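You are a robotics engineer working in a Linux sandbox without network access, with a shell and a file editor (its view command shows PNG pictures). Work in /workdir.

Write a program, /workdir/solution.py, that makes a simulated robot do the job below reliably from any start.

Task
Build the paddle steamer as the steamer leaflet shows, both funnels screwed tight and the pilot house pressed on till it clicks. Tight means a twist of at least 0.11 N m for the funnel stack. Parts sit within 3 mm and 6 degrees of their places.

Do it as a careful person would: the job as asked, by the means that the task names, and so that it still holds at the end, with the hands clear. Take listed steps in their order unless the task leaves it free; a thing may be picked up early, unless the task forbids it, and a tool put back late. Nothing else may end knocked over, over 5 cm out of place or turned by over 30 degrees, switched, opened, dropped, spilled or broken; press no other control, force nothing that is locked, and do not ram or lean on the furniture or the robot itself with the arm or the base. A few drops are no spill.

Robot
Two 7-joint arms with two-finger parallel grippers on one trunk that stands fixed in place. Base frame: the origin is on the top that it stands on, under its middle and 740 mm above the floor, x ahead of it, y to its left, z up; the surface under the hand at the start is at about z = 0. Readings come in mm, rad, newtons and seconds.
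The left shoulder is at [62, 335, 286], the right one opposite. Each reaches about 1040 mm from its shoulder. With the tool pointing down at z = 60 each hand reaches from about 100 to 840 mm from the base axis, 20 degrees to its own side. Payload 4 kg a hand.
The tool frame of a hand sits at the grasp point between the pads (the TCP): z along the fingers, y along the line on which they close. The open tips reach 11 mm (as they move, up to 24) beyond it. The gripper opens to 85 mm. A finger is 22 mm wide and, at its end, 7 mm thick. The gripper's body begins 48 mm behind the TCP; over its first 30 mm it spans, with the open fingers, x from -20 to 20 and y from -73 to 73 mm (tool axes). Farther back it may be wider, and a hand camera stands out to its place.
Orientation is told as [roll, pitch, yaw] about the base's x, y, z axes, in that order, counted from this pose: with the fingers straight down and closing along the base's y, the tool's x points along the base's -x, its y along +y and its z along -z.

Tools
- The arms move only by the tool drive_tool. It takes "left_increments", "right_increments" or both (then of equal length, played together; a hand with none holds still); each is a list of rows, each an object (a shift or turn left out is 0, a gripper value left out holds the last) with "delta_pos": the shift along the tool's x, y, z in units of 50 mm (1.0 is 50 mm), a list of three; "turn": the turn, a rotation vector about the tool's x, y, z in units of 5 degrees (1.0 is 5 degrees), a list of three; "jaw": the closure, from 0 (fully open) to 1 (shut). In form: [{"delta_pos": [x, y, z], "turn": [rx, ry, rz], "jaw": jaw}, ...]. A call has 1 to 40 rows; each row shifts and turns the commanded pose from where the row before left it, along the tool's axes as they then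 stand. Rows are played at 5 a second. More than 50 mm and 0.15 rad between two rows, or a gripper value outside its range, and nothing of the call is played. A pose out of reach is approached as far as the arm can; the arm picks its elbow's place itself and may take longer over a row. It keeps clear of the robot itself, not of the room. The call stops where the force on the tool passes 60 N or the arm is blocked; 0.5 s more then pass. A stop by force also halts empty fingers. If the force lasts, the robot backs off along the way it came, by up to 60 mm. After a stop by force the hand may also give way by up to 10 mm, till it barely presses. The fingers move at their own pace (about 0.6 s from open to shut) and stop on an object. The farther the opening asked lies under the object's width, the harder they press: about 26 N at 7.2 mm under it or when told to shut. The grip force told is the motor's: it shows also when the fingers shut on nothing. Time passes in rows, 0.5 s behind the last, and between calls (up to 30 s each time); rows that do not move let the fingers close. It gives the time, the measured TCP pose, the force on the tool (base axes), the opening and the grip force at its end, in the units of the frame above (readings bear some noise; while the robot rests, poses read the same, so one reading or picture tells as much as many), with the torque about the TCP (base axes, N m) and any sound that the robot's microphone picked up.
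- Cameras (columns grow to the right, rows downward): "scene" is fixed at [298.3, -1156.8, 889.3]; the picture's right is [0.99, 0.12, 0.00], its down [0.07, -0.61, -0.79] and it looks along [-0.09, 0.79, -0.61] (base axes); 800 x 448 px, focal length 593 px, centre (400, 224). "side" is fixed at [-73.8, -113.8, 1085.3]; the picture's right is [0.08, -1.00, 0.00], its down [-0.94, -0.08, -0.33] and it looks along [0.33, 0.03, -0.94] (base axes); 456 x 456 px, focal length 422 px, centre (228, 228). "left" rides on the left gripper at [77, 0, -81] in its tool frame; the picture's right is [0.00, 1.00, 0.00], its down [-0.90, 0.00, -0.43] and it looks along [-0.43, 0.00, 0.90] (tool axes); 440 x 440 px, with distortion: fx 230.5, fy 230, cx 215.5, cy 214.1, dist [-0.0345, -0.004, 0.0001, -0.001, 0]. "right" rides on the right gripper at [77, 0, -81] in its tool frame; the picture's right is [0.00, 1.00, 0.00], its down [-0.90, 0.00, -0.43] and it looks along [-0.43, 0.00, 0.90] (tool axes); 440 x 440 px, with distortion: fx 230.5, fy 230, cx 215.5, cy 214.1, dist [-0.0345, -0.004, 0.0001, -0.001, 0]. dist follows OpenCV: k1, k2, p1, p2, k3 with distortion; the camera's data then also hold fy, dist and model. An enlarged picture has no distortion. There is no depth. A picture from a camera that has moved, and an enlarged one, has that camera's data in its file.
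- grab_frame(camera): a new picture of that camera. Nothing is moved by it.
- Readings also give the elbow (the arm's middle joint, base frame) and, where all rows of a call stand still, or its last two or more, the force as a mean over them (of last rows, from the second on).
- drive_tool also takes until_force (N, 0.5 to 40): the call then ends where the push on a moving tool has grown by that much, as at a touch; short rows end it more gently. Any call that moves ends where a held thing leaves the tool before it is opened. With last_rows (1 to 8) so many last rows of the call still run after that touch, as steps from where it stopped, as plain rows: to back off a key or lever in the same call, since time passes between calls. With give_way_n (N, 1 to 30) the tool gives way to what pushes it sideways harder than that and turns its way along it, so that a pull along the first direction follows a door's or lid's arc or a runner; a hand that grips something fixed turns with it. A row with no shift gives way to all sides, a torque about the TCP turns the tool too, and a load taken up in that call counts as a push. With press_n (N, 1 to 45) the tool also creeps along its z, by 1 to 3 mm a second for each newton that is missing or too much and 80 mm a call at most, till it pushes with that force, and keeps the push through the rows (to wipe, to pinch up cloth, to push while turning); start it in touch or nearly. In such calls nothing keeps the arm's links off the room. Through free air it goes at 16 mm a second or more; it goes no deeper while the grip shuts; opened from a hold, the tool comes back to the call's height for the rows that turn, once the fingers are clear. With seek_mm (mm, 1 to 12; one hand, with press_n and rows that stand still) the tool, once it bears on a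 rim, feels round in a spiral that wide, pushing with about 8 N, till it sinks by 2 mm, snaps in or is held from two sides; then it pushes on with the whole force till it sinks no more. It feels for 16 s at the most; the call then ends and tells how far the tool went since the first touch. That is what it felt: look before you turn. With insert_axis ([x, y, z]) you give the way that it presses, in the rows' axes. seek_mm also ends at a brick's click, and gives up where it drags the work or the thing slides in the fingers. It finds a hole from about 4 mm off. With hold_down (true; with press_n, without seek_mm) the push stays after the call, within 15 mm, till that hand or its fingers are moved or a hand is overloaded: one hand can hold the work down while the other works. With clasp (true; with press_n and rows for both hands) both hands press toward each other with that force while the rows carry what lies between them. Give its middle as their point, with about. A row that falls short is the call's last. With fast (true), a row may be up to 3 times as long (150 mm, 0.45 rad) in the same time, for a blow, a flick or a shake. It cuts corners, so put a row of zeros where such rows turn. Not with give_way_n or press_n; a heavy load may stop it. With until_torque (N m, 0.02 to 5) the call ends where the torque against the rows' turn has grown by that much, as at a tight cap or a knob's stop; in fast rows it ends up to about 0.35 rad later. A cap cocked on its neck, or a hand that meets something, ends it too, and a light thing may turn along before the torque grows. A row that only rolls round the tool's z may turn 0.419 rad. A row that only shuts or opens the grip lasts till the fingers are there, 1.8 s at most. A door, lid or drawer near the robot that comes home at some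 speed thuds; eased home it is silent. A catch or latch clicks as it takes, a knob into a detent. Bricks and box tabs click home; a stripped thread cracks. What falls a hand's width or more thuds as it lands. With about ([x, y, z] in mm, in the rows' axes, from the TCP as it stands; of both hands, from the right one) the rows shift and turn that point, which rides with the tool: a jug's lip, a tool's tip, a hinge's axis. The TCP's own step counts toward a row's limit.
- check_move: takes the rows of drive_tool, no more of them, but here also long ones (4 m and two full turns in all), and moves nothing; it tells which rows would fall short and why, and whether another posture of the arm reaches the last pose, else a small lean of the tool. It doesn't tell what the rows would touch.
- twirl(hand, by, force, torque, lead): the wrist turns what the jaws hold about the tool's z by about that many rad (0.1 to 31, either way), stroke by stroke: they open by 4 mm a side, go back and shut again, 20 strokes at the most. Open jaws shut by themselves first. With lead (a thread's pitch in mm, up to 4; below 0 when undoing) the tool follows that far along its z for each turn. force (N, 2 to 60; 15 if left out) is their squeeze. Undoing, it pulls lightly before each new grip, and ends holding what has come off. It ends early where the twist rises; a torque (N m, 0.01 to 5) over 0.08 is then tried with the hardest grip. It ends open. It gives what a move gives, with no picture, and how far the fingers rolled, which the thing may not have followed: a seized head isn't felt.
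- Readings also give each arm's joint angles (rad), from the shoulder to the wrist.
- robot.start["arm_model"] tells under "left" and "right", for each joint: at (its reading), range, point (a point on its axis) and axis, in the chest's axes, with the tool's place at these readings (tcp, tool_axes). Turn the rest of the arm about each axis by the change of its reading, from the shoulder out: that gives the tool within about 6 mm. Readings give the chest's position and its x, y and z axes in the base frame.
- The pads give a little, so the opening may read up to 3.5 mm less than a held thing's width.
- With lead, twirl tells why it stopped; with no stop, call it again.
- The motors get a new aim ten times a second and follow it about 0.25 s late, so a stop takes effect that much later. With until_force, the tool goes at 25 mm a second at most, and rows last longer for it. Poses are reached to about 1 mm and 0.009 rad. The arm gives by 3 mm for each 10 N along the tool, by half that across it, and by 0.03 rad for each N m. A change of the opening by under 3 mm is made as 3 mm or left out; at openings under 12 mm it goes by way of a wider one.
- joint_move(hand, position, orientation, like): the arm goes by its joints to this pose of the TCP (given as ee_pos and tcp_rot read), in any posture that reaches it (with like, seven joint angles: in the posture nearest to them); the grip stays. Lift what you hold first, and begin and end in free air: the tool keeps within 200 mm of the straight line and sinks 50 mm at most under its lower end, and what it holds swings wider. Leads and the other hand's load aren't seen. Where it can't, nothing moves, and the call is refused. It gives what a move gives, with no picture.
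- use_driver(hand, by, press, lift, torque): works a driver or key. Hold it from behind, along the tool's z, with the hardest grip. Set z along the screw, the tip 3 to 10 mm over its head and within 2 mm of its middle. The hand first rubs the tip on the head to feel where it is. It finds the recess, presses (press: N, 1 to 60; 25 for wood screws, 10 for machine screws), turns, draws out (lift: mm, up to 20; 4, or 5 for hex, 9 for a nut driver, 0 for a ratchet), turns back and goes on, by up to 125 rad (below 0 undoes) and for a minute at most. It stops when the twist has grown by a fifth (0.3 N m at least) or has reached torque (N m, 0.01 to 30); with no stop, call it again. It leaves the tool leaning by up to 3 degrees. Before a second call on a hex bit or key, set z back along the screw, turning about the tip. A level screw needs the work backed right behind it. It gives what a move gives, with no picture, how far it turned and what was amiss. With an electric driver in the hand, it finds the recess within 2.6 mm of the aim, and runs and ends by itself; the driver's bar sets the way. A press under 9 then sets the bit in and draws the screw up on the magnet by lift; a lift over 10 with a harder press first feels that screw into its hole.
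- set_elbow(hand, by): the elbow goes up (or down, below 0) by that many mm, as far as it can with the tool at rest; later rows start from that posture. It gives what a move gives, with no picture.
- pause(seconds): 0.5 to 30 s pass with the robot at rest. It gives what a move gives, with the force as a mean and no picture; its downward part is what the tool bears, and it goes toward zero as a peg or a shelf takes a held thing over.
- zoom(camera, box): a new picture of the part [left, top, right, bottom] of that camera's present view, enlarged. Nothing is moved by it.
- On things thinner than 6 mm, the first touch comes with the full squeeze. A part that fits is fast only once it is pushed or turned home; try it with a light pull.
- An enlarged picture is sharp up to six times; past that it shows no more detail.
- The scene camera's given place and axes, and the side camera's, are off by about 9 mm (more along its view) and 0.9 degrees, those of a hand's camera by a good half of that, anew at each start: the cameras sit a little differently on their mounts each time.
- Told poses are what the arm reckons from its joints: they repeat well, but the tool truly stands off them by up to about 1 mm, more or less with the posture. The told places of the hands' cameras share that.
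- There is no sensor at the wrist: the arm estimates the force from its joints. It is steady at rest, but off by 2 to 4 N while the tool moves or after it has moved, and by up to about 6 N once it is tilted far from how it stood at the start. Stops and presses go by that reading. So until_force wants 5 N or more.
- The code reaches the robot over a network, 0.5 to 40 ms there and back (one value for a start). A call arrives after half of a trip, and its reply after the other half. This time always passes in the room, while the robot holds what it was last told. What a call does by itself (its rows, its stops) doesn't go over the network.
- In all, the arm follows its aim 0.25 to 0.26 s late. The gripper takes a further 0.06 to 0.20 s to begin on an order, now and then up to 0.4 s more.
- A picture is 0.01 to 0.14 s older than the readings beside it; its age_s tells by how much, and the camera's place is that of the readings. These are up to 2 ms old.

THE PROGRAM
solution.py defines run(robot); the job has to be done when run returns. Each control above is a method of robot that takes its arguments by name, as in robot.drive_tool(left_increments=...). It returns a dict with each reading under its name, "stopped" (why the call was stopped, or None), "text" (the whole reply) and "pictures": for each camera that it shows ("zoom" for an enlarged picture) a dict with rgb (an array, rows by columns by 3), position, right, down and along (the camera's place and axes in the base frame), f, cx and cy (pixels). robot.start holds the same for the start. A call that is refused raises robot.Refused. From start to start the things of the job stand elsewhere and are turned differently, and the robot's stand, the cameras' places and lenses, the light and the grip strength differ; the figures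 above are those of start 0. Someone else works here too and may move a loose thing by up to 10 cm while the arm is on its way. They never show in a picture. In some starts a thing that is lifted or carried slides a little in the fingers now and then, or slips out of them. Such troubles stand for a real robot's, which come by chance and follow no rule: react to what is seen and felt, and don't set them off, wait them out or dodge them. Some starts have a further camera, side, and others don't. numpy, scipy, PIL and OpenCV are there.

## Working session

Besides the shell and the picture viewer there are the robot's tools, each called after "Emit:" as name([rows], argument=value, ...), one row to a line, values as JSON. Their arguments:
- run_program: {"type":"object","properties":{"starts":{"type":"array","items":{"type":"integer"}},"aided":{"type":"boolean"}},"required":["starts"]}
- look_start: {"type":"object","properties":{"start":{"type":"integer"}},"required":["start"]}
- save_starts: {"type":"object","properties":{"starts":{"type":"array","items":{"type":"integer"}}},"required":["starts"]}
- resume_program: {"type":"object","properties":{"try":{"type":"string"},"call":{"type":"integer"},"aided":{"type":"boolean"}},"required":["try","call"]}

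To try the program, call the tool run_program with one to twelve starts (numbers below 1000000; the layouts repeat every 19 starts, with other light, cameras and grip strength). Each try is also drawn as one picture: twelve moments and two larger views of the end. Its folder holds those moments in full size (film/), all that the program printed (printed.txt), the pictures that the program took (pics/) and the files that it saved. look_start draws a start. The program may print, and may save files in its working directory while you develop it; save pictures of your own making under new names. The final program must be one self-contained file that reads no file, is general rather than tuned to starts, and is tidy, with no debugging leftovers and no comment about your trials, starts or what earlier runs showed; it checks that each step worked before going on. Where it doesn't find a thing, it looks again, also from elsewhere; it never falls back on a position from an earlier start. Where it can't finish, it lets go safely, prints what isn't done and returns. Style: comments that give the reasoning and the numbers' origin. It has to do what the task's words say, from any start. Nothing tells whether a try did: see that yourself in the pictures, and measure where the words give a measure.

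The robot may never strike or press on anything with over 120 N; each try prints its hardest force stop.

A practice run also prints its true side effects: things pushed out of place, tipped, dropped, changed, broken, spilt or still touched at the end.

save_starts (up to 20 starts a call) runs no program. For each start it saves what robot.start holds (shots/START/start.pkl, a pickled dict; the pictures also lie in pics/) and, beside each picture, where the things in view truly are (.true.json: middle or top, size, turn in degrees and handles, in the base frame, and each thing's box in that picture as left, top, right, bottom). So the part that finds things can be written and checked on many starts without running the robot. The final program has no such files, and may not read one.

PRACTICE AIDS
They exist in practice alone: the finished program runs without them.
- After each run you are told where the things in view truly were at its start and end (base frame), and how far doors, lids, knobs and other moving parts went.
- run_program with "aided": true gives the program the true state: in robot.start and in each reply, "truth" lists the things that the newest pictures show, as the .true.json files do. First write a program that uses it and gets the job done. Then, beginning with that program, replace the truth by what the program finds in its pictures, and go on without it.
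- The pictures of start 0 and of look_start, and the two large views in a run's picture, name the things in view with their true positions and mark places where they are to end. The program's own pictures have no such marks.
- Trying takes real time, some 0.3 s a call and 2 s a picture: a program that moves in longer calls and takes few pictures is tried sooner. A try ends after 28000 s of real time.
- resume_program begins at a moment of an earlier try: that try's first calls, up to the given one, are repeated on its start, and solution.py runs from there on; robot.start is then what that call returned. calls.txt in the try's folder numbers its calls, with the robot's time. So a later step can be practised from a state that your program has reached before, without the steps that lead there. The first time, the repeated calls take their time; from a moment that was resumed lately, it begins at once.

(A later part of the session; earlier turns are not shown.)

```bash
cd /workdir; cat src/c_parts.py src/g_plan.py
```

```text
# ----------------------------------------------------------------------------------------------
# The kit. All sizes are measured on the parts; their places and their order are the leaflet's.
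# A part's x runs towards the bow and its z upwards, as it sits in the finished steamer.
# ----------------------------------------------------------------------------------------------

TABLE, BOARD, BLUE, WHITE, WOOD, ORANGE, YELLOW, RED, BROWN, BLACK, PANE = range(11)
POSTS = (-54, -2)  # the two threaded posts along the hull, 10 mm thick
POST_TOP = 108.2
THREAD_PITCH = 3.0
FLAG_TIP = 23.8  # from the staff's axis
LEVELS = np.array([0.0, 9.0, 17.0, 24.0])  # the heights of the table, the boards, their rails and the hull
ALONG_Y = rot(X, -np.pi / 2)
QUARTERS = rot(Z, rad([0, 90, 180, 270]))
ANY_TURN = rot(Z, rad(np.arange(0, 360, 15)))
HALF_TURNS = np.array([np.eye(3), rot(Z, np.pi), rot(X, np.pi), rot(Y, np.pi)])


class Pinch:
    """Two opposite faces that the jaws can hold. They close along the y of axes; places (x, z) are where
    the pads can touch, and aims are the places at which the finger tips are aimed. A hold has to cover
    at least that share of the places that a pad can cover. leans: the fingers' angles from straight down.
    lying: it serves only for a part that lies."""

    def __init__(self, width, places, aims, axes=np.eye(3), least=0.2, leans=range(0, 360, 15), lying=False):
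        self.width, self.least, self.lying = width, least, lying
        self.tools = np.concatenate([axes @ rot(Y, rad(leans)) @ flip for flip in HALF_TURNS[2:]])
        self.places, self.aims = (np.array([(x, 0, z) for x in xs for z in zs], float) @ axes.T
                                  for xs, zs in (places, aims))


class Kind:
    """A kind of part.
    colour     what to look for first
    rests      the directions that can point up when it lies, by how many quarter turns they are from upright
    same       turns about its middle that change nothing; alike: turns that change little in a picture
    seatings   turns that it may have on its seat
    entry      how far above its seat it first meets the posts, peg or socket that guide it"""

    def __init__(self, name, pieces, step, colour, rests, pinches=(), same=HALF_TURNS[:1], alike=HALF_TURNS[:1],
                 entry=0.0):
        self.name, self.colour, self.rests, self.pinches, self.entry = name, colour, rests, pinches, entry
        self.shape = Shape(pieces, step)
        self.round = len(same) >= len(ANY_TURN)
        middle = self.shape.middle * (Z if self.round else 1)
        self.same, self.alike = (pose(middle - turns @ middle, turns) for turns in (same, alike))
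        self.seatings = self.same


def mouth(radius, z, x=0, y=0, colour=BLACK):
    return turned(colour, [(z - 0.05, radius), (z + 0.05, radius)], x, y, paint=True)


def peg(radius, z0, z1, x, y=0, chamfer=1.5):
    return turned(WOOD, [(z0, radius), (z1 - chamfer, radius), (z1, radius - min(chamfer, 1.4))], x, y)


def round_pinches(width, z0, z1, **more):
    return [Pinch(width, ([0], np.arange(z0, z1 + 0.1)), ([0], np.arange(z0 + 2, z1, 5.0)), axes, 0.45, **more)
            for axes in ANY_TURN[:12]]


def end_pinch(z0, z1, radius):
    """Holds a lying round part by its two ends, to fetch it away from a wall."""
    pinch = Pinch(z1 - z0, (spread(radius, 2), spread(radius, 2)), ([0], [-3]), rot(X, np.pi / 2), least=0.6)
    pinch.places[:, 2] = pinch.aims[:, 2] = (z0 + z1) / 2
    return pinch


def hull_kind():
    pieces = [box(BLUE, -92.2, 87.5, -38, 38, 0, 24), Piece(BLUE, 87.5, 0, 0, 24, 72.5, 38, True), *peg(3, 24, 34, 144)]
    for side in (-1, 1):
        pieces += [box(BLUE, -160, -92.2, side * 24.2, side * 38, 0, 24), *mouth(10.2, 24, 106, side * 16, BLUE)]
        pieces += [Piece(WOOD, -135.3 + x, side * 31, 24, 41, 5.1, 7, False, (0.65, 1)) for x in (-8.65, 8.65)]
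    for x in POSTS:
        pieces += peg(5, 24, POST_TOP, x, chamfer=3.3)
    return Kind("hull", pieces, 3, BLUE, [[Z]], alike=HALF_TURNS[:2])


def storey_kind(name, colour, size, seat, nose=0.0, panes=None, peg_at=None):
    """A block or a deck that slides down over both posts. panes: count, spacing, width, foot and head."""
    (a, b), height, holes = np.array(size[:2]) / 2, size[2], [x - seat[0] for x in POSTS]
    pieces = [box(colour, -a, a - nose, -b, b, 0, height)]
    pieces += [piece for x in holes for z in (0, height) for piece in mouth(5.4, z, x)]
    # It is held by its sides, near its middle. One that has tumbled is righted by way of standing
    # on its end, held near the other end.
    places, ends = spread(a - nose / 2, 3) - nose / 2, [20 - a, a - nose / 2 - 20]
    pinches = [Pinch(2 * b, (places, spread(height / 2, 1.5) + height / 2),
                     ([*range(-32, 33, 8), *ends], np.arange(height - 5.0, 0, -10)), least=0.15),
               Pinch(height, (places, spread(b, 3)), (ends, [0, 8 - b, b - 8]), rot(X, np.pi / 2), lying=True)]
    pinches[-1].places[:, 2] = pinches[-1].aims[:, 2] = height / 2
    rests, same, alike = [[Z], [X, -X], [Y, -Y, -Z]], HALF_TURNS[:1], HALF_TURNS
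    if panes:
        count, spacing, width, foot, head = panes
        pieces += [box(PANE, x - width / 2, x + width / 2, y - 0.05, y + 0.05, foot, head, paint=True)
                   for x in spread(count * spacing / 2, spacing) for y in (-b, b)]
    else:
        pieces.append(Piece(colour, a - nose, 0, 0, height, nose, b, True))
        rests, same, alike = [[Z], [X], [Y, -Y]], HALF_TURNS[::2], HALF_TURNS[:2]
    if peg_at:  # upside down, it lies on that peg and its stern
        pieces += peg(4, height, height + 9, peg_at)
        rests[2].append(unit(9 / (a + peg_at) * X - Z))
        same, alike = HALF_TURNS[:1], HALF_TURNS
    return Kind(name, pieces, 3, colour, rests, pinches, same, alike, entry=POST_TOP - seat[2])


def wheel_kind():
    pieces = [box(RED, -25, 25, -22, 22, -1.9, 1.9, axes=rot(Y, rad(22.5 + 45 * k))) for k in range(4)]
    pieces += turned(RED, [(-22, 12.2), (22, 12.2)], axes=ALONG_Y)
    pieces += turned(WOOD, [(-38, 2.1), (-37, 3), (-22, 3)], axes=ALONG_Y)
    pieces += turned(WOOD, [(22, 3), (37, 3), (38, 2.1)], axes=ALONG_Y)
    # It is held across its diameter, where each pad lies on the edges of two paddles. Where it lies too
    # close to a wall for that, it is first fetched out by the ends of its axle.
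    ends = Pinch(76, ([-1, 1], [-1, 1]), ([0], [-3]), least=0.9)
    across = Pinch(47.6, (spread(22, 3), [-9.5, 9.5]), ([0], [-9, 0]), QUARTERS[1], least=0.7)
    spins = rot(Y, rad(np.arange(0, 360, 15)))
    spins = np.concatenate([spins, spins @ HALF_TURNS[1]])
    kind = Kind("paddle wheel", pieces, 2, RED, [[Z], [0.82 * Y + 0.57 * Z]], [across, ends], same=spins[::3],
                alike=rot(Y, rad([0, 15, -15])), entry=36)
    kind.seatings = pose(axes=spins)
    return kind


def barrel_kind():
    half = [(6, 10.7), (8, 10.15), (14, 9.4), (15, 8.5)]
    pieces = turned([BROWN, BROWN, BLACK, BROWN, BROWN, BLACK, BROWN, BROWN],
                    [(-z, radius) for z, radius in reversed(half)] + [(0, 11.3)] + half)
    return Kind("barrel", pieces, 1.5, BROWN, [[Z, -Z], [X]], [*round_pinches(22.4, -6, 6), end_pinch(-15, 15, 6)],
                same=np.concatenate([ANY_TURN, ANY_TURN @ HALF_TURNS[2]]),
                alike=np.concatenate([HALF_TURNS[:1], ANY_TURN[:12:3] @ rot(Y, np.pi / 2)]), entry=5.5)


def funnel_kind():
    pieces = turned([BLACK, RED, BLACK, BLACK, BLACK, BLACK],
                    [(0, 11), (36, 11), (42, 11.1), (44, 11.1), (49.7, 13), (52.2, 13), (53, 12.5)]) + mouth(5.35, 0)
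    # It is held aslant by its shaft to stand it up, and from above by its crown to screw it on.
    pinches = round_pinches(22, 8, 42, leans=np.r_[30:151:15, 210:331:15]) + round_pinches(26, 44, 53, leans=[0])
    return Kind("funnel", pieces, 1.5, RED, [[Z], [unit(X + 0.04 * Z)], [-Z]], [*pinches, end_pinch(0, 53, 8)], same=ANY_TURN,
                alike=HALF_TURNS[::2], entry=12)


def house_kind():
    pieces = [box(WHITE, -13, 13, -13, 13, 0, 26), box(RED, -14.9, 14.9, -14.9, 14.9, 26, 30), *mouth(4.9, 0)]
    pieces += [box(PANE, -9, 9, 12.95, 13.05, 12, 22, paint=True, axes=axes) for axes in QUARTERS]
    pinches = [Pinch(30, (spread(15, 2), [26.5, 28, 29.5]), ([-8, 0, 8], [28, 18]), axes) for axes in QUARTERS[:2]]
    pinches += [Pinch(26, (spread(13, 2), spread(11, 2) + 11), ([-6, 0, 6], [6, 12]), axes, lying=True)
                for axes in QUARTERS[:2]]
    return Kind("pilot house", pieces, 1.5, RED, [[Z], [unit(X + 0.07 * Z)], [-Z]], pinches, same=QUARTERS, entry=9)


def flagstaff_kind():
    pieces = turned(WOOD, [(0, 7), (16, 7), (19.2, 2.5), (70, 2.5)]) + mouth(3.25, 0)
    pieces.append(box(RED, 52.5, 68, -1, 1, 2.5, FLAG_TIP, taper=(0.02, 1), axes=rot(Y, -np.pi / 2)))
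    # Upright, the flag passes between the fingers only edge on. Lying, it is moved by its foot or its staff,
    # and stood up by one corner of the pads on the staff, as the other corner has to clear the table in the end.
    pinches = [round_pinches(14, 0, 16)[k] for k in (0, 1, 11)]
    for axes in rot(Z, rad(np.arange(0, 360, 6))):
        pinches += [Pinch(5, ([0], np.arange(22, 50)), ([1, 3], [26, 32]), axes, 0.06, (45, 55, 70, 90), lying=True),
                    Pinch(14, ([0], np.arange(17)), ([0], [3, 9]), axes, 0.45, (75, 90, 105), lying=True)]
    return Kind("flagstaff", pieces, 1.5, WOOD, [[Z], [Y, -Y, X, -X]], pinches, alike=ANY_TURN[::2], entry=10)


def board_kind():
    pieces = [box(BOARD, -130, 130, -140, 140, 0, 9), *peg(3, 9, 18, 85, 95)]
    pieces += [box(WOOD, x - 4.5, x + 4.5, -45, 35, 9, 17) for x in (-40, 45)]
    return Kind("board", pieces, 6, BOARD, [[Z]], alike=QUARTERS)


HULL, TRAY, WHEEL, BARREL = hull_kind(), board_kind(), wheel_kind(), barrel_kind()
FUNNEL, HOUSE, FLAGSTAFF = funnel_kind(), house_kind(), flagstaff_kind()
SEATS = {"saloon": (-7, 0, 24), "deck": (-4.5, 0, 54), "berth": (-8, 0, 62), "roof": (-3, 0, 88)}
SALOON = storey_kind("saloon block", WHITE, (140, 52, 30), SEATS["saloon"], panes=(6, 22, 12, 13, 25))
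DECK = storey_kind("promenade deck", ORANGE, (165, 60, 8), SEATS["deck"], nose=18.4)
BERTH = storey_kind("berth block", YELLOW, (124, 42, 26), SEATS["berth"], panes=(5, 24, 11, 11, 21))
ROOF = storey_kind("roof", RED, (150, 56, 8), SEATS["roof"], nose=17.2, peg_at=47)


@functools.cache
def steamer_kind(parts):
    """The hull with parts that are built in, as one rigid shape."""
    pieces = HULL.shape.pieces + [piece.at(part.seat) for part in parts for piece in part.kind.shape.pieces]
    return Kind("steamer", pieces, HULL.shape.step, BLUE, HULL.rests, alike=HALF_TURNS[:2])


# The leaflet's steps in their order, with each part's seat in the hull's frame.
STEPS = [(kind, pose(seat)) for kind, seat in (
    (BARREL, (106, 16, 33.5)), (BARREL, (106, -16, 33.5)), (WHEEL, (-135.3, 0, 30)),
    (SALOON, SEATS["saloon"]), (DECK, SEATS["deck"]), (BERTH, SEATS["berth"]), (ROOF, SEATS["roof"]),
    (FUNNEL, (POSTS[0], 0, 96)), (FUNNEL, (POSTS[1], 0, 96)), (FLAGSTAFF, (144, 0, 24)), (HOUSE, (44, 0, 96)))]

# ----------------------------------------------------------------------------------------------
# Planning: how to hold a part so that the hand has room both where it lies and where it goes.
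# The hand comes down on a part, and puts it down, along a vertical stroke.
# ----------------------------------------------------------------------------------------------

Plan = collections.namedtuple("Plan", "cost arm thing tool width goal")
MARGINS = (8.0, 5.5, 3.5, 2.0)  # how far each open pad may stand off the part
LEAST_ROOM = 1.5  # round the fingers, in a plan; as it is carried out, that much may be used up
HEADROOM = 28.0  # over the tallest thing, for all moves across the table


@functools.cache
def grips(kind, lying):
    """Every way to hold a kind: tool poses in the part's frame, the widths held, and costs for holds
    that cover little of the part or lie far from its middle."""
    found = []
    for pinch in (pinch for pinch in kind.pinches if lying or not pinch.lying):
        tip, balls = tip_reach(pinch.width), hand_balls(pinch.width)
        tools = pose(pinch.aims[:, None, None], pinch.tools[:, None]) @ pose(np.outer([-1.5, 0, 1, 3.5, 6, 9] - tip, Z))
        tools = tools.reshape(-1, 4, 4)
        places = apply(inverse(tools), pinch.places)
        inside = np.minimum(11 - np.abs(places[..., 0]), 18.5 - np.abs(places[..., 2] - (tip - 18.5)))
        touch = np.clip(inside / 4, 0, 1)  # a place near the pad's rim is soon lost
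        cover = touch.sum(1) / touch.sum(1).max()
        lever = norm(touch @ pinch.places / (touch.sum(1)[:, None] + 1e-9) - kind.shape.middle * Z)
        keep = cover >= pinch.least
        keep[keep] = kind.shape.solids.clearance(apply(tools[keep], balls[:, :3]), balls[:, 3], 1).min(1) > -0.6
        found.append((tools[keep], np.full(keep.sum(), pinch.width), 0.35 / cover[keep] + lever[keep] / 25))
    return [np.concatenate(column) for column in zip(*found)]


def tilt(tools):
    return degrees_between(tools[..., :3, 2], -Z)


def risen(tools, balls, top):
    """The tool poses lifted till all the balls have headroom over a height."""
    lowest = (apply(tools, balls[:, :3])[..., 2] - balls[:, 3]).min(-1)
    return shifted(tools, np.maximum(top + HEADROOM - lowest, 0)[..., None] * Z)


def room_round(tools, gap, solids):
    """The hand's least clearance on its way down to these poses. All but the fingers wants 3 mm more."""
    balls = hand_balls(gap)
    points = apply(tools, balls[:, :3])[..., None, :, :] + np.outer([0, 14, 35], Z)[:, None]
    return solids.clearance(points, balls[:, 3] + 3 * (balls[:, 3] > 6.5), 6).min((-1, -2))


def opening(tools, width, solids, least=0.0):
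    """For each tool pose the best gap for the open jaws, and a cost for being cramped."""
    shut = room_round(tools, width, solids)
    costs = np.full((len(MARGINS), len(tools)), np.inf)
    for cost, margin in zip(costs, MARGINS):
        todo = (shut > least) & (costs.min(0) > 2 / margin)
        room = np.minimum(shut[todo], room_round(tools[todo], min(width + 2 * margin, FULL_OPEN), solids))
        cost[todo] = np.where(room > least, 2 / margin + 2 / np.maximum(room, 1) - 0.33, np.inf)
    margins = np.where(costs.min(0) < np.inf, np.array(MARGINS)[costs.argmin(0)], min(MARGINS))
    return np.minimum(width + 2 * margins, FULL_OPEN) * (width > 0), costs.min(0)


def stroke_costs(arm, tools, widths, solids, top, least=0.0, start=None):
    """What strokes down to these tool poses cost the arm and the hand; infinite where they can't be made."""
    high = risen(tools, hand_balls(FULL_OPEN), top + 30)
    q, costs = arm.postures(np.stack([high, nudged(tools, difference(high, tools) / 2), tools], 1), solids, start)
    costs[arm.hand_clearance(high, hand_balls(40), solids) < 8] = np.inf
    for width in np.unique(widths):
        rows = (widths == width) & (costs < np.inf)
        # The trunk's plate and the shoulder overhang the table, so the whole stroke is checked against them.
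        room = arm.hand_clearance(np.linspace(tools[rows], high[rows], 6), hand_balls(width), TRUNK).min(0)
        costs[rows] += np.where(room > 2, opening(tools[rows], width, solids + arm.column, least)[1], np.inf)
    return q, costs


def slant_cost(tools):
    """For a leaning tool, and for a camera that sees the finger tips at a flat angle."""
    sight = tools[..., :3, :3] @ (22 * Z - CAMERA_MOUNT[:3, 3])
    return (tilt(tools) / 35) ** 2 + np.maximum(degrees_between(sight, -Z) - 45, 0) / 60


def best_plan(arm, thing, goals, goal_costs, solids, top, rng, most_tilt=(62, 62)):
    """The cheapest way for this arm to bring a thing to one of the goal poses, or None. The tool may
    lean by most_tilt degrees: the first where it takes the thing, the second where it puts it."""
    tools, widths, costs = grips(thing.kind, rest_of(thing.kind, thing.pose)[0] > 0)
    picks = thing.pose @ tools
    # Pads that don't close level would have to get under the part.
    keep = (tilt(picks) < most_tilt[0]) & (np.abs(picks[:, 2, 1]) < 0.45)
    tools, widths, picks = tools[keep], widths[keep], picks[keep]
    costs = costs[keep] + slant_cost(picks) + 3 * np.abs(picks[:, 2, 1]) + norm(thing.middle - arm.shoulder) / 150
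    for tried in arm.tried:  # if the part is still there, that way has failed, and perhaps this arm will again
        change = difference(picks, tried)
        costs += 0.7 * (norm(change[:, :3]) < 60) + (norm(change / np.repeat([12, 0.35], 3)) < 1)
    puts = goals[:, None] @ tools
    put_costs = goal_costs[:, None] + slant_cost(puts) + 3 * np.abs(puts[..., 2, 1])
    put_costs[(tilt(puts) > most_tilt[1]) | (np.abs(puts[..., 2, 1]) > 0.52)] = np.inf
    useful = put_costs.min(0) < np.inf
    q = np.zeros((len(tools), 7))
    q[useful], pick_costs = stroke_costs(arm, picks[useful], widths[useful], solids, top, LEAST_ROOM)
    costs[useful] += pick_costs
    totals, best = (put_costs + costs).ravel(), None
    order = np.argsort(totals + rng.uniform(0, 0.3, len(totals)))[:min(np.isfinite(totals).sum(), 12000)]
    for first in range(0, len(order), 500):
        chunk = order[first:first + 500]
        if best and (best.cost < totals[chunk[0]] + 1 or first >= 3000):
            break
        goal, grip = np.unravel_index(chunk, put_costs.shape)
        cost = totals[chunk] + stroke_costs(arm, puts[goal, grip], widths[grip], solids, top, LEAST_ROOM, q[grip])[1]
        k = cost.argmin()
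        if cost[k] < (best.cost if best else np.inf):
            best = Plan(cost[k], arm, thing, tools[grip[k]], widths[grip[k]], goals[goal[k]])
    return best


def free_places(thing, ups, things, room, arms):
    """Poses in which a thing would rest, with one of these directions up, on a flat and roomy spot of the
    table or a board; and their costs."""
    kind, others = thing.kind, [other for other in things if other is not thing]
    ground = room + solids_of(others) + arms[0].column + arms[1].column
    spots = np.array(list(itertools.product(np.arange(140, 460, 20), np.arange(-560, 680, 20), (0, 9))), float)
    patch = np.concatenate([ANY_TURN[:, 0] * share * min(kind.shape.radius + 4, 50) for share in (0.1, 0.4, 0.7, 1)])
    spots = spots[(ground.clearance(spots[:, None] + patch + 3 * Z, reach=3).min(1) > 2)
                  & (ground.clearance(spots[:, None] + patch - Z, reach=3).max(1) < 0)]
    space = ground.clearance(spots + 100 * Z, reach=100) + solids_of(
        other for other in others if other.kind is not TRAY).clearance(spots, kind.shape.radius, 80)
    costs = (180 - space) / 40 + norm(spots - thing.middle) / 300
    chosen = []
    for k in np.argsort(costs):
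        if len(chosen) < 6 and (norm(spots[chosen] - spots[k]) > 70).all():
            chosen.append(k)
    axes = np.array([turn @ swing(up, Z) for up in ups for turn in ANY_TURN[::2]])
    feet = np.c_[(axes @ kind.shape.middle)[:, :2], (axes[:, 2] @ kind.shape.corners.T).min(1)]
    goals = pose(spots[chosen, None] - feet, axes).reshape(-1, 4, 4)
    fringe = apply(goals, kind.shape.corners[::4])[:, :, None] + 8 * QUARTERS[:, 0] + 3 * Z
    keep = ground.clearance(fringe, reach=3).min((1, 2)) > 2
    return goals[keep], np.repeat(costs[chosen], len(axes))[keep]


def flat_top(thing):
    """Spots on the top of a part, if that is wide and level enough to draw it along by."""
    shape = thing.kind.shape
    top = shape.normals @ thing.pose[2, :3] > 0.6
    return apply(thing.pose, shape.points[top & (shape.areas[top].sum() > 3000)])


def slide_ways(thing, solids):
    """The straight ways along which a part is free to slide, and costs for ending cramped or off the table's middle."""
    ways = np.concatenate([ANY_TURN[:, 0] * length for length in (25, 45, 75)])
    on_way = solids.clearance(thing.corners + 2 * Z + np.linspace(0, ways, 10)[:, :, None], reach=1).min(-1)
    ways = ways[(on_way > min(on_way[0, 0], 0) - 0.5).all(0)]  # it may seem to lie a little in what it leans on
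    tools, widths, _ = grips(thing.kind, True)
    tools = thing.pose @ tools
    useful = np.flatnonzero((tilt(tools) < 47) & (np.abs(tools[:, 2, 1]) < 0.45))
    useful = useful[::len(useful) // 60 + 1]
    space = sum(room_round(shifted(tools[k], ways), min(widths[k] + 20, FULL_OPEN), solids) for k in useful)
    return ways, np.abs(thing.middle[0] + ways[:, 0] - 330) / 80 - space / (len(useful) + 1) / 2


def best_slide(arm, thing, ways, way_costs, solids, top, rng, count=8000):
    """The best of many random ways for this arm to slide a part along with its shut finger tips, or None.
    They draw a flat part along by its top. Any other would roll or tip under them, and is pushed from behind."""
    k, spots, floor = rng.integers(len(ways), size=count), flat_top(thing), thing.corners[:, 2].min()
    way, angles = ways[k], rng.random((3, count))
    if len(spots):
        tips = rng.choice(spots, count) + 10 * Z
        costs = norm((tips - thing.middle)[:, :2]) / 15
    else:
        run_up, aside = rng.uniform(0, 45, (count, 1)), rng.normal(0, 5, (count, 1))
        rear = (unit(way) @ (thing.corners - thing.middle).T).min(1)[:, None] - 10 - run_up
        tips = (thing.middle + rear * unit(way) + aside * np.cross(Z, unit(way))) * [1, 1, 0] + floor * Z
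        way, costs = way + run_up * unit(way), (run_up / 30 + np.abs(aside) / 5)[:, 0]
    axes = rot(Z, 2 * np.pi * angles[0]) @ rot(Y, 1.1 * angles[1]) @ rot(Z, 2 * np.pi * angles[2]) @ TOOL_DOWN
    starts = risen(pose(tips, axes) @ pose(-tip_reach(0) * Z), finger_balls(0), max(floor, 0) + rng.uniform(2, 4.5, count) - HEADROOM)
    keep = room_round(starts, 0, thing.solids) > 2
    for share in np.linspace(0, 1, 6):
        keep[keep] = room_round(shifted(starts[keep], share * way[keep]), 0, solids) > LEAST_ROOM
    starts, way, costs, widths = starts[keep], way[keep], (costs + way_costs[k])[keep], np.zeros(keep.sum())
    for tools in (starts, shifted(starts, way)):
        costs += stroke_costs(arm, tools, widths, solids, top)[1] + slant_cost(tools) / 4
    if np.isfinite(costs).any():
        k = costs.argmin()
        return Plan(costs[k], arm, thing, inverse(thing.pose) @ starts[k], 0, shifted(thing.pose, way[k]))
    return None
```

```bash
cd /workdir; cat dev/stress.py dev/build.py dev/appendix.py dev/tr.sh; cat src/h_eyes.py
```

```text
# ---- development only: lets go of parts in mid-air, to practise the recovery ----
_D = dict(rng=None, todo={})
def _drop(self, arm):
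    _say('!! stress DROP', _name(arm.held.kind), (arm.tool @ arm.grip)[:3, 3].round())
    _D['todo'].pop(arm.held.kind)
    self.jaws(arm, min(arm.width + 12, 85)); self.jaws(arm, 0)
_bi, _fo, _sw = Builder.build_in, Handler.fit_on, Robot.swing_to
def build_in(self, kind, seat):
    if _D['rng'] is None:
        r = _D['rng'] = np.random.default_rng(int(abs(self.hull.pose[:3, 3].sum()) * 1000))
        for k in r.permutation(9)[:DROPS]:
            k = [BARREL, WHEEL, SALOON, DECK, BERTH, ROOF, FUNNEL, FLAGSTAFF, HOUSE][k]
            _D['todo'][k] = 'flip' if k is ROOF and r.random() < FLIP else 'near' if r.random() < .7 else 'way'
    if _D['todo'].get(kind) == 'flip':
        _D['todo'].pop(kind); thing = next(t for t in self.things if t.kind is kind); _say('!! stress FLIP')
        with contextlib.suppress(Trouble):
            plan = self.choose(thing, *free_places(thing, [unit(X - .25 * Z)], self.standing(), self.room, self.arms), (62, 62))
            if plan: self.pick_up(plan); self.set_down(plan.arm, plan.goal); thing.lost = True
    return _bi(self, kind, seat)
def fit_on(self, arm, seat):
    if _D['todo'].get(arm.held.kind):
        r = _D['rng']; off = [r.uniform(-50, 50), r.uniform(-105, 105), 0]
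        tools = self.hull.pose @ shifted(seat, off) @ arm.held.kind.seatings @ inverse(arm.grip); tools = risen(tools[tilt(tools) < 55], arm.balls, self.top)
        with contextlib.suppress(NoWay): self.go(arm, tools)
        _drop(self, arm)
    return _fo(self, arm, seat)
def swing_to(self, arm, goal):
    if arm.held and _D['todo'].get(arm.held.kind) == 'way':
        _sw(self, arm, arm.joints + (goal - arm.joints) * _D['rng'].uniform(.1, .9)); _drop(self, arm)
    return _sw(self, arm, goal)
Builder.build_in, Handler.fit_on, Robot.swing_to = build_in, fit_on, swing_to
DROPS, FLIP = 5, .6
import glob,sys
s=''.join(open(f).read().rstrip('\n')+'\n'+('\n' if not f.endswith('i_build.py') else '') for f in sorted(glob.glob('/workdir/src/*.py')))
import re
s=re.sub(r'\n{4,}','\n\n\n',s)
if 'final' not in sys.argv:
    s+=open('/workdir/dev/appendix.py').read()
    for f in sys.argv[1:]: s+=open(f).read()
compile(s,'solution.py','exec');open('/workdir/solution.py','w').write(s);print(len(s.splitlines()),'lines')


# ---- development only: logging ----
import pickle, time, traceback
np.set_printoptions(precision=2, suppress=True, linewidth=200)
_LOG, _VIEWS, _EVENTS, _S = open('log.txt', 'w', buffering=1), [], [], dict(t=0, n=0, depth=0, truth=[], quiet=0)
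_KINDS = dict(HULL=HULL, TRAY=TRAY, WHEEL=WHEEL, BARREL=BARREL, FUNNEL=FUNNEL, HOUSE=HOUSE, FLAGSTAFF=FLAGSTAFF, SALOON=SALOON, DECK=DECK, BERTH=BERTH, ROOF=ROOF)
def _name(x): return next((k for k, v in _KINDS.items() if v is x or v.shape is x), 'HULL')
def _say(*a): print(f"{_S['n']:4d} {_S['t']:6.1f} " + ' ' * _S['depth'] + ' '.join(map(str, a)), file=_LOG)
def _sol(s): return s and (s.poses.astype('f4'), s.halves.astype('f4'), s.round)
def _p(T): return f"{T[:3,3].round(1)} zyz{Rotation.from_matrix(T[:3,:3]@rot(Y,1e-6)).as_euler('ZYZ',degrees=True).round(1)}"
def _d(A, B): return (difference(A, B) * [1, 1, 1, 57.3, 57.3, 57.3]).round(2)
def _show(x):
    if isinstance(x, Thing): return f"{_name(x.kind)}@{x.middle.round()}"
    if isinstance(x, Kind): return _name(x)
    if isinstance(x, Arm): return x.name
    if isinstance(x, Plan): return f"plan {_name(x.thing.kind)} {x.arm.name} cost {x.cost:.1f} w{x.width} tip{(x.tool@[0,0,tip_reach(x.width),1])[:3].round(1)} tilt{tilt(x.tool):.0f} {'direct' if x.goal is None else _p(x.goal)}"
    if isinstance(x, np.ndarray): return _p(x) if x.shape == (4, 4) else str(x.round(3)) if x.size < 8 else '..'
    if isinstance(x, (list, Solids, dict)): return '..'
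    if isinstance(x, tuple): return ' '.join(map(_show, x))
    return f"{x:.2f}" if isinstance(x, float) else str(x)
_View = View
class View(_View):
    def __init__(self, arm, picture, screen):
        _View.__init__(self, arm, picture, screen)
        self.index = len(_VIEWS)
        _VIEWS.append(dict(arm=arm.name, tool=arm.tool, picture={k: v for k, v in picture.items() if k != 'rgb'}, screen=_sol(screen), n=_S['n']))
_fit, _support, _find = fit, sighting, find
def fit(shape, T, views, span, others, prior=None, ground=None, calibrate=False):
    cal = {v.arm.name: (v.arm.camera_error, v.arm.balance) for v in views}
    out = _fit(shape, T, views, span, others, prior, ground, calibrate)
    _S['fit'] = f"e{len(_EVENTS)} fit {_name(shape)} v{views[0].index}-{views[-1].index} span{span:.0f} moved{_d(out[0], T)} share {out[1]:.2f}"
    _EVENTS.append(dict(kind=_name(shape), T=T, views=[v.index for v in views], span=span, others=_sol(others), prior=prior, ground=_sol(ground), calibrate=calibrate, out=out, cal=cal))
    if calibrate: _say(_S['fit'], views[-1].arm.camera_error * [1, 1, 1, 57.3, 57.3, 57.3])
    return out
def sighting(kind, T, share, views, others):
    out = _support(kind, T, share, views, others)
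    seen, matched = paint_seen(kind.shape, T, views, others)
    _say('~' * _S['quiet'] + _S['fit'], f"merit {out.merit:.2f}", ' '.join(f"{i}:{b/a:.2f}" for i, (a, b) in enumerate(zip(seen, matched)) if a > .04 * seen.sum()))
    return out
def find(kind, views, known, room, rng):
    _S['quiet'] += 1
    merit, T = out = _find(kind, views, known, room, rng)
    _S['quiet'] -= 1
    _EVENTS.append(dict(find=_name(kind), views=[v.index for v in views], known=[(_name(t.kind), t.pose) for t in known], room=_sol(room), out=T, cal={v.arm.name: (v.arm.camera_error, v.arm.balance) for v in views}))
    _say(f"e{len(_EVENTS)-1} find", _name(kind), None if T is None else f"{Thing(kind, T).middle.round(1)} {_p(T)} merit={merit:.2f}")
    return out
_call = Robot.call
class _Spy:
    def __init__(s, robot): s.r, s.start, s.Refused = robot, robot.start, robot.Refused
    def __getattr__(s, k):
        def f(**a):
            try: _S['reply'] = getattr(s.r, k)(**a); return _S['reply']
            except s.Refused as e: _S['why'] = f"{e} {({k: np.round(v, 2) for k, v in a.items() if k in ('position', 'orientation', 'like')})}"; raise
        return f
def call(self, arm, control, **arguments):
    _S['n'] += 1; _S['reply'] = None; aim = arm.aim; t0 = _S['t']
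    try: return _call(self, arm, control, **arguments)
    finally:
        reply = _S['reply']
        if reply is None: _say('REFUSED', control, _S.get('why'), arm.joints)
        else:
            _S['t'] = reply.get('t', _S['t'])
            if control != 'zoom':
                extra = {k: (np.round(v, 2) if isinstance(v, list) else v) for k, v in arguments.items() if k not in ('hand', 'position', 'orientation', 'like') and 'incr' not in k}
                odd = [l for l in reply['text'].split('\n') if not l.startswith(('left_', 'right_', 't:', 'chest')) and 'joints allow a turn' not in l]
                _say('>', control[:5], arm.name[0], len(arguments.get(arm.name + '_increments', [])), extra or '', arm.tool[:3, 3], f"tilt{tilt(arm.tool):.0f} gap{arm.gap:.1f}/{reply.get(arm.name + '_finger_force', 0):.0f} F{np.array(reply.get(arm.name + '_force'))} M{arm.moment}",
                     f"err{_d(arm.tool, aim)[:3]}" if control == 'drive_tool' else '', ('STOP ' + reply['stopped'][:200]) if reply['stopped'] else '', '|', ' / '.join(odd).replace(reply['stopped'] or '@@', '')[:600])
                _S.setdefault('keys', set()).update(reply)
Robot.call = call
_STATES = []
def _state(b): _STATES.append(dict(room=_sol(b.room), things=[(_name(t.kind), t.pose, t.seat, t.lost) for t in b.things], arms=[dict(joints=a.joints, tool=a.tool, aim=a.aim, gap=a.gap, grip=a.grip, width=a.width, held=a.held and b.things.index(a.held)) for a in b.arms]))
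def _wrap(cls, name):
    f = getattr(cls, name)
    def g(self, *a, **k):
        _say('#', name, *map(_show, a)); _S['depth'] += 1; t0 = time.process_time()
        try: out = f(self, *a, **k)
        except Exception as e:
            if not hasattr(e, 'said'): _say('!!', name, type(e).__name__, e, f's{len(_STATES)}'); e.said = 1; _state(self)
            raise
        finally: _S['depth'] -= 1
        if out is not None: _say('=', name, _show(out), f"cpu{time.process_time()-t0:.0f}")
        return out
    setattr(cls, name, g)
for _n in ('calibrate', 'regain'): _wrap(Scout, _n)
for _c in (Handler, Builder):
    for _n in [n for n in vars(_c) if not n.startswith('_') and n not in ('lower', 'over', 'confirm', 'push', 'in_place', 'choose', 'onward', 'inspect', 'advance', 'check_grip', 'shift', 'steps_left', 'build', 'examine') and callable(vars(_c)[n])]: _wrap(_c, _n)
_check = Handler.check_grip
def check_grip(self, arm):
    g, n = arm.grip, len(_EVENTS); _S['quiet'] += 1
    try: _check(self, arm)
    finally: _S['quiet'] -= 1
    _say(f"e{n}+{len(_EVENTS)-n-1} grip", _name(arm.held.kind), 'change', _d(arm.grip, g), f"share {_EVENTS[n]['out'][1]:.2f} best {max(e['out'][1] for e in _EVENTS[n:]):.2f}")
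Handler.check_grip = check_grip
_run = run
def run(robot):
    try: _run(_Spy(robot))
    except Exception:
        _say(traceback.format_exc()); print(traceback.format_exc()[-600:])
    finally:
        _say('keys', [k for k in _S.get('keys', ()) if not k.startswith(('left', 'right'))], 'cpu', time.process_time())
        pickle.dump(dict(views=_VIEWS, events=_EVENTS, states=_STATES), open('events.pkl', 'wb'))
#!/bin/bash
# troubles and steps, one line a run
for r in "$@"; do for d in runs/$r*; do echo -n "${d#runs/}: "; grep -E '!!|# build_in|# slide|seek_mm|Traceback' $d/log.txt | sed -E 's/^ *([0-9]+) +[0-9.]+ +# build_in (...).*/\2/; s/^ *([0-9]+) +[0-9.]+ +> .*seek_mm.*/[\1 seek]/; s/^ *([0-9]+) +[0-9.]+ +# slide.*/[\1 SLIDE]/; s/^ *([0-9]+) +[0-9.]+ +!! stress (....).*/\2/; s/^ *([0-9]+) +[0-9.]+ +!! ([a-z_]+) (Trouble|NoWay) (the )?(.*)/[\1 \2: \5]/; s/[a-z_]+: [a-z ]+ slipped out of the fingers/slip/; s/there is no room to take hold of the [a-z ]+ s/noroom s/; s/[a-z ]+ lies otherwise than was thought/ otherwise/; s/ is not where it was/ gone/; s/hand met something on its way down/met/' | tr '\n' ' ' | cut -c1-${W:-1500}; echo; done; done

# ----------------------------------------------------------------------------------------------
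# Getting about, and keeping track of the things on the table.
# ----------------------------------------------------------------------------------------------

# Directions to look from: straight above, and rings at 70, 55 and 40 degrees over the table.
SIGHTS = np.concatenate([[rot(Y, 0.03) @ Z]] + [ANY_TURN[::2] @ rot(Y, rad(slant)) @ Z for slant in (20, 35, 50)])


class Scout(Robot):
    """The robot with what it knows of the room and the things in it."""

    def __init__(self, robot):
        super().__init__(robot)
        self.rng = np.random.default_rng(0)
        self.room, self.things, self.hull = UNSEEN_ROOM, [], None

    def standing(self, *but):
        return [thing for thing in self.things if not thing.lost and thing not in (*but, *(arm.held for arm in self.arms))]

    @property
    def top(self):
        return max([POST_TOP] + [thing.corners[:, 2].max() for thing in self.standing()])

    def solids(self, arm, *but):
        """All that this arm has to keep off while the other one is parked."""
        return self.room + self.other(arm).body(PARKED) + solids_of(self.standing(*but))

    def airspace(self, arm):
        """Things may be moved at any time, so crossing moves keep over the tallest of them everywhere."""
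        other = self.other(arm)
        return self.room + other.body(other.joints) + block([-FAR, -FAR, 0], [FAR, FAR, self.top])

    def rise(self, arm):
        high = risen(arm.aim, arm.balls, self.top)
        if high[2, 3] > arm.aim[2, 3] + 8 and self.drive(arm, high):
            raise Trouble(f"the {arm.name} hand was stopped on its way up")

    def travel(self, arm, q):
        self.rise(arm)
        route = arm.route(q, self.airspace(arm), self.rng)
        if route is None:
            raise NoWay(f"the {arm.name} arm has no free way")
        for stop in route:
            self.swing_to(arm, stop)

    def park(self, arm):
        if np.abs(arm.joints - PARKED).max() > 0.2:
            self.travel(arm, PARKED)

    def go(self, arm, tools, costs=0.0, postures=None):
        """Goes to the cheapest of these tool poses that can be reached, and tells which it is."""
        self.park(self.other(arm))
        if not arm.held and arm.gap < FULL_OPEN - 5:  # open fingers hide the least
            self.rise(arm)
            self.jaws(arm, FULL_OPEN)
        solids = self.airspace(arm)
        if postures is None:
            postures, more = arm.postures(tools[:, None], solids)
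            costs = costs + more + np.where(arm.hand_clearance(tools, arm.balls, solids) > 12, 0, np.inf)
        for k in np.argsort(costs)[:min(np.isfinite(costs).sum(), 6)]:
            with contextlib.suppress(NoWay):
                self.travel(arm, arm.follow(postures[k], tools[k]))
                return k
        raise NoWay(f"the {arm.name} arm can't get there")

    def zoom(self, arm, low, side, held_hides=True):
        picture = self.call(arm, "zoom", camera=arm.name, box=[*map(float, low), *map(float, np.add(low, side))])
        other = self.other(arm)
        screen = hand_screen(arm.gap, 3 if held_hides else -3).at(arm.tool)
        screen += arm.links(arm.joints) + other.body(other.joints) + TRUNK
        if arm.held and held_hides:
            screen += arm.held.kind.shape.solids.at(arm.tool @ arm.grip)
        return View(arm, picture["pictures"]["zoom"], screen)

    def snap(self, arm, points, border, held_hides=True):
        """Enlarged pictures of the points and a border (mm) round them; a long stretch takes two."""
        p = apply(inverse(arm.tool @ CAMERA_MOUNT), points)
        pixels, size = p[:, :2] / np.maximum(p[:, 2:], 1) * arm.focal + arm.centre, arm.picture_size
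        shown = (np.abs(pixels - size / 2) < size / 2).all(1)
        if not shown.any():
            return []
        pixels, pad = pixels[shown], 6 + border * arm.focal / np.median(p[shown, 2])
        along = pixels[:, np.ptp(pixels, axis=0).argmax()]
        near = along < (along.min() + along.max()) / 2
        views = []
        for part in (pixels[near], pixels[~near]) if np.ptp(along) > 150 else (pixels,):
            side = np.clip(np.ptp(part, axis=0).max() + 2 * pad, size / 6, size)
            views.append(self.zoom(arm, np.clip((part.min(0) + part.max(0) - side) / 2, 0, size - side), side, held_hides))
        return views

    def look(self, arm, middle, direction, distance, wrist=None):
        """Brings the camera to where it sees a place from about that direction, from farther off if need be.
        The place comes to lie a little above the picture's middle, clear of the fingers."""
        axes = np.array([swing(Z, -sight) for sight in SIGHTS])[:, None] @ ANY_TURN[::2] @ rot(X, -0.2)
        eyes = middle + (distance + np.array([0, 45, 90]))[:, None, None] * SIGHTS
        tools = (pose(eyes[:, :, None], axes) @ inverse(CAMERA_MOUNT)).reshape(-1, 4, 4)
        blocked = (self.room + self.other(arm).body(PARKED) + arm.column).hide(middle + 20 * Z, eyes[0])
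        costs = np.repeat(np.add.outer([0, 1.5, 3], degrees_between(SIGHTS, direction) / 12 + 10 * blocked), 12)
        costs += np.maximum(tilt(tools) - 60, 0) / 20
        if wrist is not None:
            costs += np.nan_to_num(np.abs(arm.solve(tools, np.zeros(len(tools)))[:, 6] - wrist))
        self.go(arm, tools, costs)

    def sweep(self, *arms):
        """Pictures of each arm's half of the table. The camera looks back towards the robot, so that the
        fingers hide nothing, from stations that are within the free space of any stand."""
        views = []
        for arm in arms:
            for y in (410, 270, 130) if arm.side > 0 else (-370, -235, -100):
                self.go(arm, pose([330, y, 370], rot(Z, np.pi) @ rot(Y, rad([0, 8])) @ TOOL_DOWN), np.array([0, 1]))
                views += [self.zoom(arm, (left, 18), 250) for left in (0, 190)]
        return views

    def calibrate(self, arm, views):
        """Finds how the camera sits on its mount, from the hull seen from four sides with the wrist turned."""
        for _ in range(3):
            T = find(HULL, views, [], self.room, self.rng).pose
            if T is None:
                views = self.sweep(arm, self.other(arm))
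                continue
            taken = []
            for way, wrist in ((Z, 0), (0.6 * Y + Z, -1.5), (Z - 0.6 * X, 0), (Z - 0.6 * Y, 1.5)):
                self.look(arm, T[:3, 3] + 40 * Z, T[:3, :3] @ way, 270, wrist)
                views = [view for x in (-100, 0, 100) for view in self.snap(arm, apply(T, np.array([[x, 0, 40]])), 64)]
                taken += views
            prior = belief(on_table(T), [50, 50, 0.5], [0.002, 0.002, 1])
            if fit(HULL.shape, prior[0], taken, 16, Solids(), prior, calibrate=True)[1] > 0.8:
                return
            arm.camera_error = np.zeros(6)  # the hull was moved meanwhile
        raise Trouble("the hull was not found")

    def survey(self):
        """Finds the room and all the things in it."""
        for arm in self.arms:  # a hand may start close over a leaflet
            self.drive(arm, shifted(arm.aim, [-30, 0, 60]), step=45)
        views = []
        for arm in self.arms:
            own = self.sweep(arm)
            arm.balance = colour_balance(own)
            views += own
        self.room = measure_room(views)
        for arm in reversed(self.arms):
            self.calibrate(arm, views)
        self.room = measure_room(views)
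        for kind in KIT:
            merit, T = find(kind, views, self.standing(), self.room, self.rng)
            thing = Thing(kind, pose([300, 0, 0]))
            if merit:
                self.put(thing, T)
            thing.lost = merit < LIKELY
            self.things.append(thing)
        self.hull = self.things[0]
        for thing in self.things:
            if thing.lost:
                with contextlib.suppress(Trouble):  # it is looked for again when its turn comes
                    self.regain(thing)
            elif thing.kind in KIT[1:KIT.index(TRAY)]:  # only now is it known what they lie on
                self.track(thing, views, 6, thing.kind.alike)

    def two_views(self, place, distance, border):
        """Pictures of a place from two sides, by the hand on that side of the table."""
        arm, views = min(self.arms, key=lambda arm: abs(place[1] - 0.5 * arm.shoulder[1])), []
        for way in (Z + 0.4 * X, Z - 0.4 * arm.side * Y):
            with contextlib.suppress(NoWay):
                self.look(arm, place, way, distance)
                views += self.snap(arm, place[None], border)
        return views

    def guise(self, thing):
        """What a thing looks like, and the other things. The hull is seen together with what is built in,
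        save the wheel, which spins."""
        riders = tuple(part for part in self.things
                       if thing is self.hull and part.seat is not None and part.kind is not WHEEL)
        return steamer_kind(riders) if riders else thing.kind, self.standing(thing, *riders)

    def regain(self, thing):
        """Looks for a lost thing: where it is thought to be, over the whole table, and then place by place."""
        (kind, others), near = self.guise(thing), thing.middle * [1, 1, 0]
        others = [other for other in others if not (thing is self.hull and other.seat is not None)]
        places = np.array(list(itertools.product((130, 390), range(-560, 700, 205), [0])), float)
        places = places[self.room.clearance(places + 30 * Z) > -60]
        for place in [near, None, *places[np.argsort(norm(places - near))]]:
            views = self.sweep(*self.arms) if place is None else self.two_views(place, 340, 165)
            merit, T = find(kind, views, others, self.room, self.rng)
            if 0 < merit < SURE:
                views = self.two_views(Thing(kind, T).middle, 200 + kind.shape.radius, 30 + kind.shape.radius)
                merit, T = find(kind, views, others, self.room, self.rng)
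            if merit > LIKELY:
                return self.put(thing, T)
        raise Trouble(f"the {kind.name} is nowhere to be seen")

    def track(self, thing, views, span, turns=np.eye(4)[None]):
        """Fits a thing to fresh views, and tells whether it is still about there."""
        kind, others = self.guise(thing)
        merit, T = settle(kind, thing.pose @ turns, views, solids_of(others), self.room, span)
        if merit:
            self.put(thing, T)
        if merit and kind is not thing.kind:  # the parts have some play, so the hull's own edges have the last word
            prior = belief(T, 0.7, [0.002, 0.002, 0.01])
            self.put(thing, fit(HULL.shape, T, views, 1.5, solids_of(self.standing(thing)), prior)[0])
        return merit > 0

    def put(self, thing, T):
        """Notes a new pose; all that is on board goes with the hull."""
        for part in self.standing(thing) if thing is self.hull else ():
            seat = inverse(thing.pose) @ part.pose if part.seat is None else part.seat
            x, y, z = apply(seat, part.kind.shape.middle[None])[0]
            if abs(x) < 160 and abs(y) < 38 and z > 24:
                part.pose = T @ seat
        thing.pose, thing.lost = on_table(T) if thing.kind is TRAY else T, False
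```

```bash
cd /workdir; cat dev/t7.py dev/t6.py dev/t5.py; grep -E '^(175|340)' /tmp/bench_a.txt | cut -c1-700; awk '{n=gsub(/\|/,"|"); c[n]++} END{for(k in c) print k, c[k]}' /tmp/bench_a.txt | sort -n
```

```text
# t7.py seed count: planner coverage for parts lying at random near the hull
import sys; sys.path.insert(0,'/workdir/dev')
from lib import *
from t6 import chain
W=pickle.load(open('dev/worlds.pkl','rb'))
def truth_pose(t,K):
    R=rot(Z,rad(t['yaw']))
    if t['tilt']>20 and K is not WHEEL: R=R@rot(Y,rad(t['tilt']))
    return pose(np.array(t['centre'])-R@K.shape.middle,R)
def case(seed):
    rng=np.random.default_rng(seed); r=RUNS[rng.integers(len(RUNS))]
    n=int(r[-2:]);st=pickle.load(open(f'/workdir/shots/{n%19}/start.pkl','rb'))
    class Fake: start=st;Refused=KeyError
    B=Builder(Fake)
    for a in B.arms: a.joints=PARKED.copy();a.tool=a.forward(a.joints)[2]
    B.room=TRUNK+Solids(*[x[2:] for x in W[r][0]])
    for t in pickle.load(open(r+'/truth.pkl','rb')):
        K=KINDS.get(t['name'])
        if K: B.things.append(Thing(K,tidied(K,truth_pose(t,K))))
    B.hull=[t for t in B.things if t.kind is HULL][0]; step=rng.integers(len(STEPS))
    for K,seat in STEPS[:step+1]:
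        th=[t for t in B.things if t.kind is K and t.seat is None][0]; th.seat=seat; th.pose=B.hull.pose@seat
    th.seat=None; S=B.room+B.arms[0].column+B.arms[1].column+solids_of(B.standing(th))
    for _ in range(3000):
        ups=K.rests[rng.choice(len(K.rests),p=np.array([.6,.1,.3]) if len(K.rests)==3 and K.shape.radius>45 else None)]
        R=rot(Z,rng.uniform(0,6.3) if rng.random()<.6 else rng.normal(0,.15))@swing(ups[rng.integers(len(ups))],Z); R=B.hull.pose[:3,:3]@R
        c=apply(B.hull.pose,(seat[:3,3]*[1,1,0]+[rng.normal(0,70),rng.normal(0,80),0])[None])[0] if rng.random()<.8 else np.array([rng.uniform(60,600),rng.uniform(-600,700),0])
        T=pose(c*[1,1,0]-R@K.shape.middle*[1,1,0],R); T=shifted(T,-apply(T,K.shape.corners)[:,2].min()*Z)
        for z in (0,9,24):
            P=shifted(T,z*Z); pts=apply(P,np.vstack([K.shape.corners,K.shape.points]))
            if S.clearance(pts+.6*Z,reach=2).min()>0:
                if S.clearance(c*[1,1,0]+(z-1)*Z+QUARTERS[:,0]*3).max()<0: th.pose=P; return B,th,seat,n
                break
if __name__=='__main__':
    for seed in range(int(sys.argv[1]),int(sys.argv[1])+int(sys.argv[2])):
        B,th,seat,n=case(seed); t=time.time(); loc=apply(inverse(B.hull.pose),th.middle[None])[0]
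        head=f"{seed} L{n%19} {th.kind.name[:4]} r{rest_of(th.kind,th.pose)[0]} at{th.middle.round()} hull{loc.round()}"
        print(head,' | '.join(chain(B,th,seat)),f'{time.time()-t:.0f}s',flush=True)
# t6.py run state KIND: plan from a snapshot, step by step
import sys; sys.path.insert(0,'/workdir/dev')
from lib import *
def show(p):
    T=p.thing.pose@p.tool
    return f"{p.thing.kind.name[:4]} {p.arm.name[0]} c{p.cost:.1f} w{p.width:.0f} t{tilt(T):.0f}"+('' if p.goal is None else f">{tilt(p.goal@p.tool):.0f} r{rest_of(p.thing.kind,p.goal)[0]} d{norm((p.goal-p.thing.pose)[:3,3]):.0f}")
def chain(b,th,seat,n=7):
    row=[]
    for k in range(n):
        try: p=b.plan(th,seat)
        except Trouble as e: return row+['FAIL']
        row.append(show(p))
        if p.goal is None: return row
        p.thing.pose=tidied(p.thing.kind,p.goal)
    return row+['LOOP']
if __name__=='__main__':
    R=Run(sys.argv[1]); b=builder(R,int(sys.argv[2])); kind=KS[sys.argv[3]]
    th=[t for t in b.things if t.kind is kind and t.seat is None][0]; th.lost=False
    if len(sys.argv)>4: th.pose=find(*__import__('refind').find_args(R,int(sys.argv[4])),np.random.default_rng(0)).pose
    seat=[s for k,s in STEPS if k is kind][-1]
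    t=time.time(); print(' | '.join(chain(b,th,seat)),f'{time.time()-t:.0f}s')
exec(open('/workdir/dev/lib.py').read())
W=pickle.load(open('dev/worlds.pkl','rb'));rng=np.random.default_rng(0)
def truth_pose(t,K):
    R=rot(Z,rad(t['yaw']))
    if t['tilt']>20 and K is not WHEEL: R=R@rot(Y,rad(t['tilt']))
    return pose(np.array(t['centre'])-R@K.shape.middle,R)
for r in RUNS:
    if len(sys.argv)>1 and r[-2:] not in sys.argv[1:]: continue
    n=int(r[-2:]);st=pickle.load(open(f'/workdir/shots/{n%19}/start.pkl','rb'));arms=[Arm(st,h) for h in ('left','right')]
    for a in arms: a.joints=PARKED.copy();a.tool=a.forward(a.joints)[2]
    room=TRUNK+Solids(*[x[2:] for x in W[r][0]]);KS=list(KINDS.values());things=[];found=[(KS[i],T) for i,T in W[r][1]]
    for t in pickle.load(open(r+'/truth.pkl','rb')):
        K=KINDS.get(t['name'])
        if K is None: continue
        th=Thing(K,truth_pose(t,K))
        if t['tilt']>20:
            c=[T for k,T in found if k is K and norm(Thing(k,T).middle-t['centre'])<8]
            if c: th=Thing(K,c[0]);th.pose=shifted(th.pose,t['centre']-th.middle)
        th.pose=tidied(K,th.pose);things.append(th)
    class Fake: start=st;Refused=KeyError
    B=Builder(Fake);B.arms=arms;B.room=room;B.things=things
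    B.hull=hull=[t for t in things if t.kind is HULL][0];row=[];t0=time.time()
    for K,seat in STEPS:
        th=[t for t in things if t.kind is K and t.seat is None][0]
        for k in range(4):
            S=room+solids_of(t for t in things if t is not th)
            try: p=B.plan(th,seat)
            except Trouble as e: row.append(K.name[:4]+':FAIL');th.lost=False;break
            direct=p.goal is None
            if p.thing is not th: row.append("move "+p.thing.kind.name);p.thing.pose=p.goal;continue
            g=opening((th.pose@p.tool)[None],p.width,S)[0][0];m=(g-p.width)/2;a,b=tilt(th.pose@p.tool),tilt(p.tool) if direct else tilt(p.goal@p.tool)
            if p.cost>(8 if direct else 14) or m<5 or not direct and rest_of(K,p.goal)[0]==rest_of(K,th.pose)[0]: row.append(f"{K.name[:4]}:{p.arm.name[0]}{'' if direct else '*%d'%rest_of(K,p.goal)[0]} {p.cost:.1f} m{m:.0f} {a:.0f}")
            if direct: break
            th.pose=tidied(K,p.goal)
        th.seat=seat;th.pose=tidied(K,hull.pose@th.seat)
    print(n%19,' | '.join(row),f'{time.time()-t0:.0f}s',flush=True)
    row=[]
    for K,seat in STEPS[:3]:
        th=next(t for t in things if t.seat is seat); th.seat=None
        goals,costs=free_places(th,K.rests[0],things,room,arms); th.pose=goals[costs.argmin()]
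        p=B.onward(th,seat); f=next(t for t in things if t.kind is FLAGSTAFF)
        if p is None: f.lost=True; p2=B.onward(th,seat); f.lost=False
        row.append(f"{K.name[:4]} {p.cost:.1f} tilt{tilt(p.tool):.0f}" if p else f"{K.name[:4]} none; without flag {p2 and round(p2.cost,1)}")
        th.seat=seat; th.pose=hull.pose@seat
    print('   again:',' | '.join(row),flush=True)
175 L14 roof r2 at[157. 443.  28.] hull[154. 445.  28.] roof l c38.1 w0 t44>44 r2 d44 | roof l c37.3 w0 t53>53 r2 d91 | roof l c37.5 w0 t55>55 r2 d28 | roof l c34.2 w0 t60>60 r2 d37 | roof l c25.3 w0 t51>51 r2 d44 | roof l c16.4 w8 t60>60 r2 d302 | roof r c12.8 w8 t45>45 r1 d47 | LOOP 31s
340 L1 flag r0 at[373. 524.  35.] hull[-272. -368.   35.] flag l c14.2 w0 t2>2 r0 d57 | flag l c14.2 w0 t4>4 r0 d37 | flag l c15.0 w0 t4>4 r0 d59 | flag l c15.0 w0 t12>12 r0 d71 | flag l c14.5 w0 t20>20 r0 d60 | flag l c15.0 w0 t12>12 r0 d55 | flag l c14.6 w0 t18>18 r0 d34 | LOOP 25s
0 111
1 85
2 62
3 33
4 7
7 2
```

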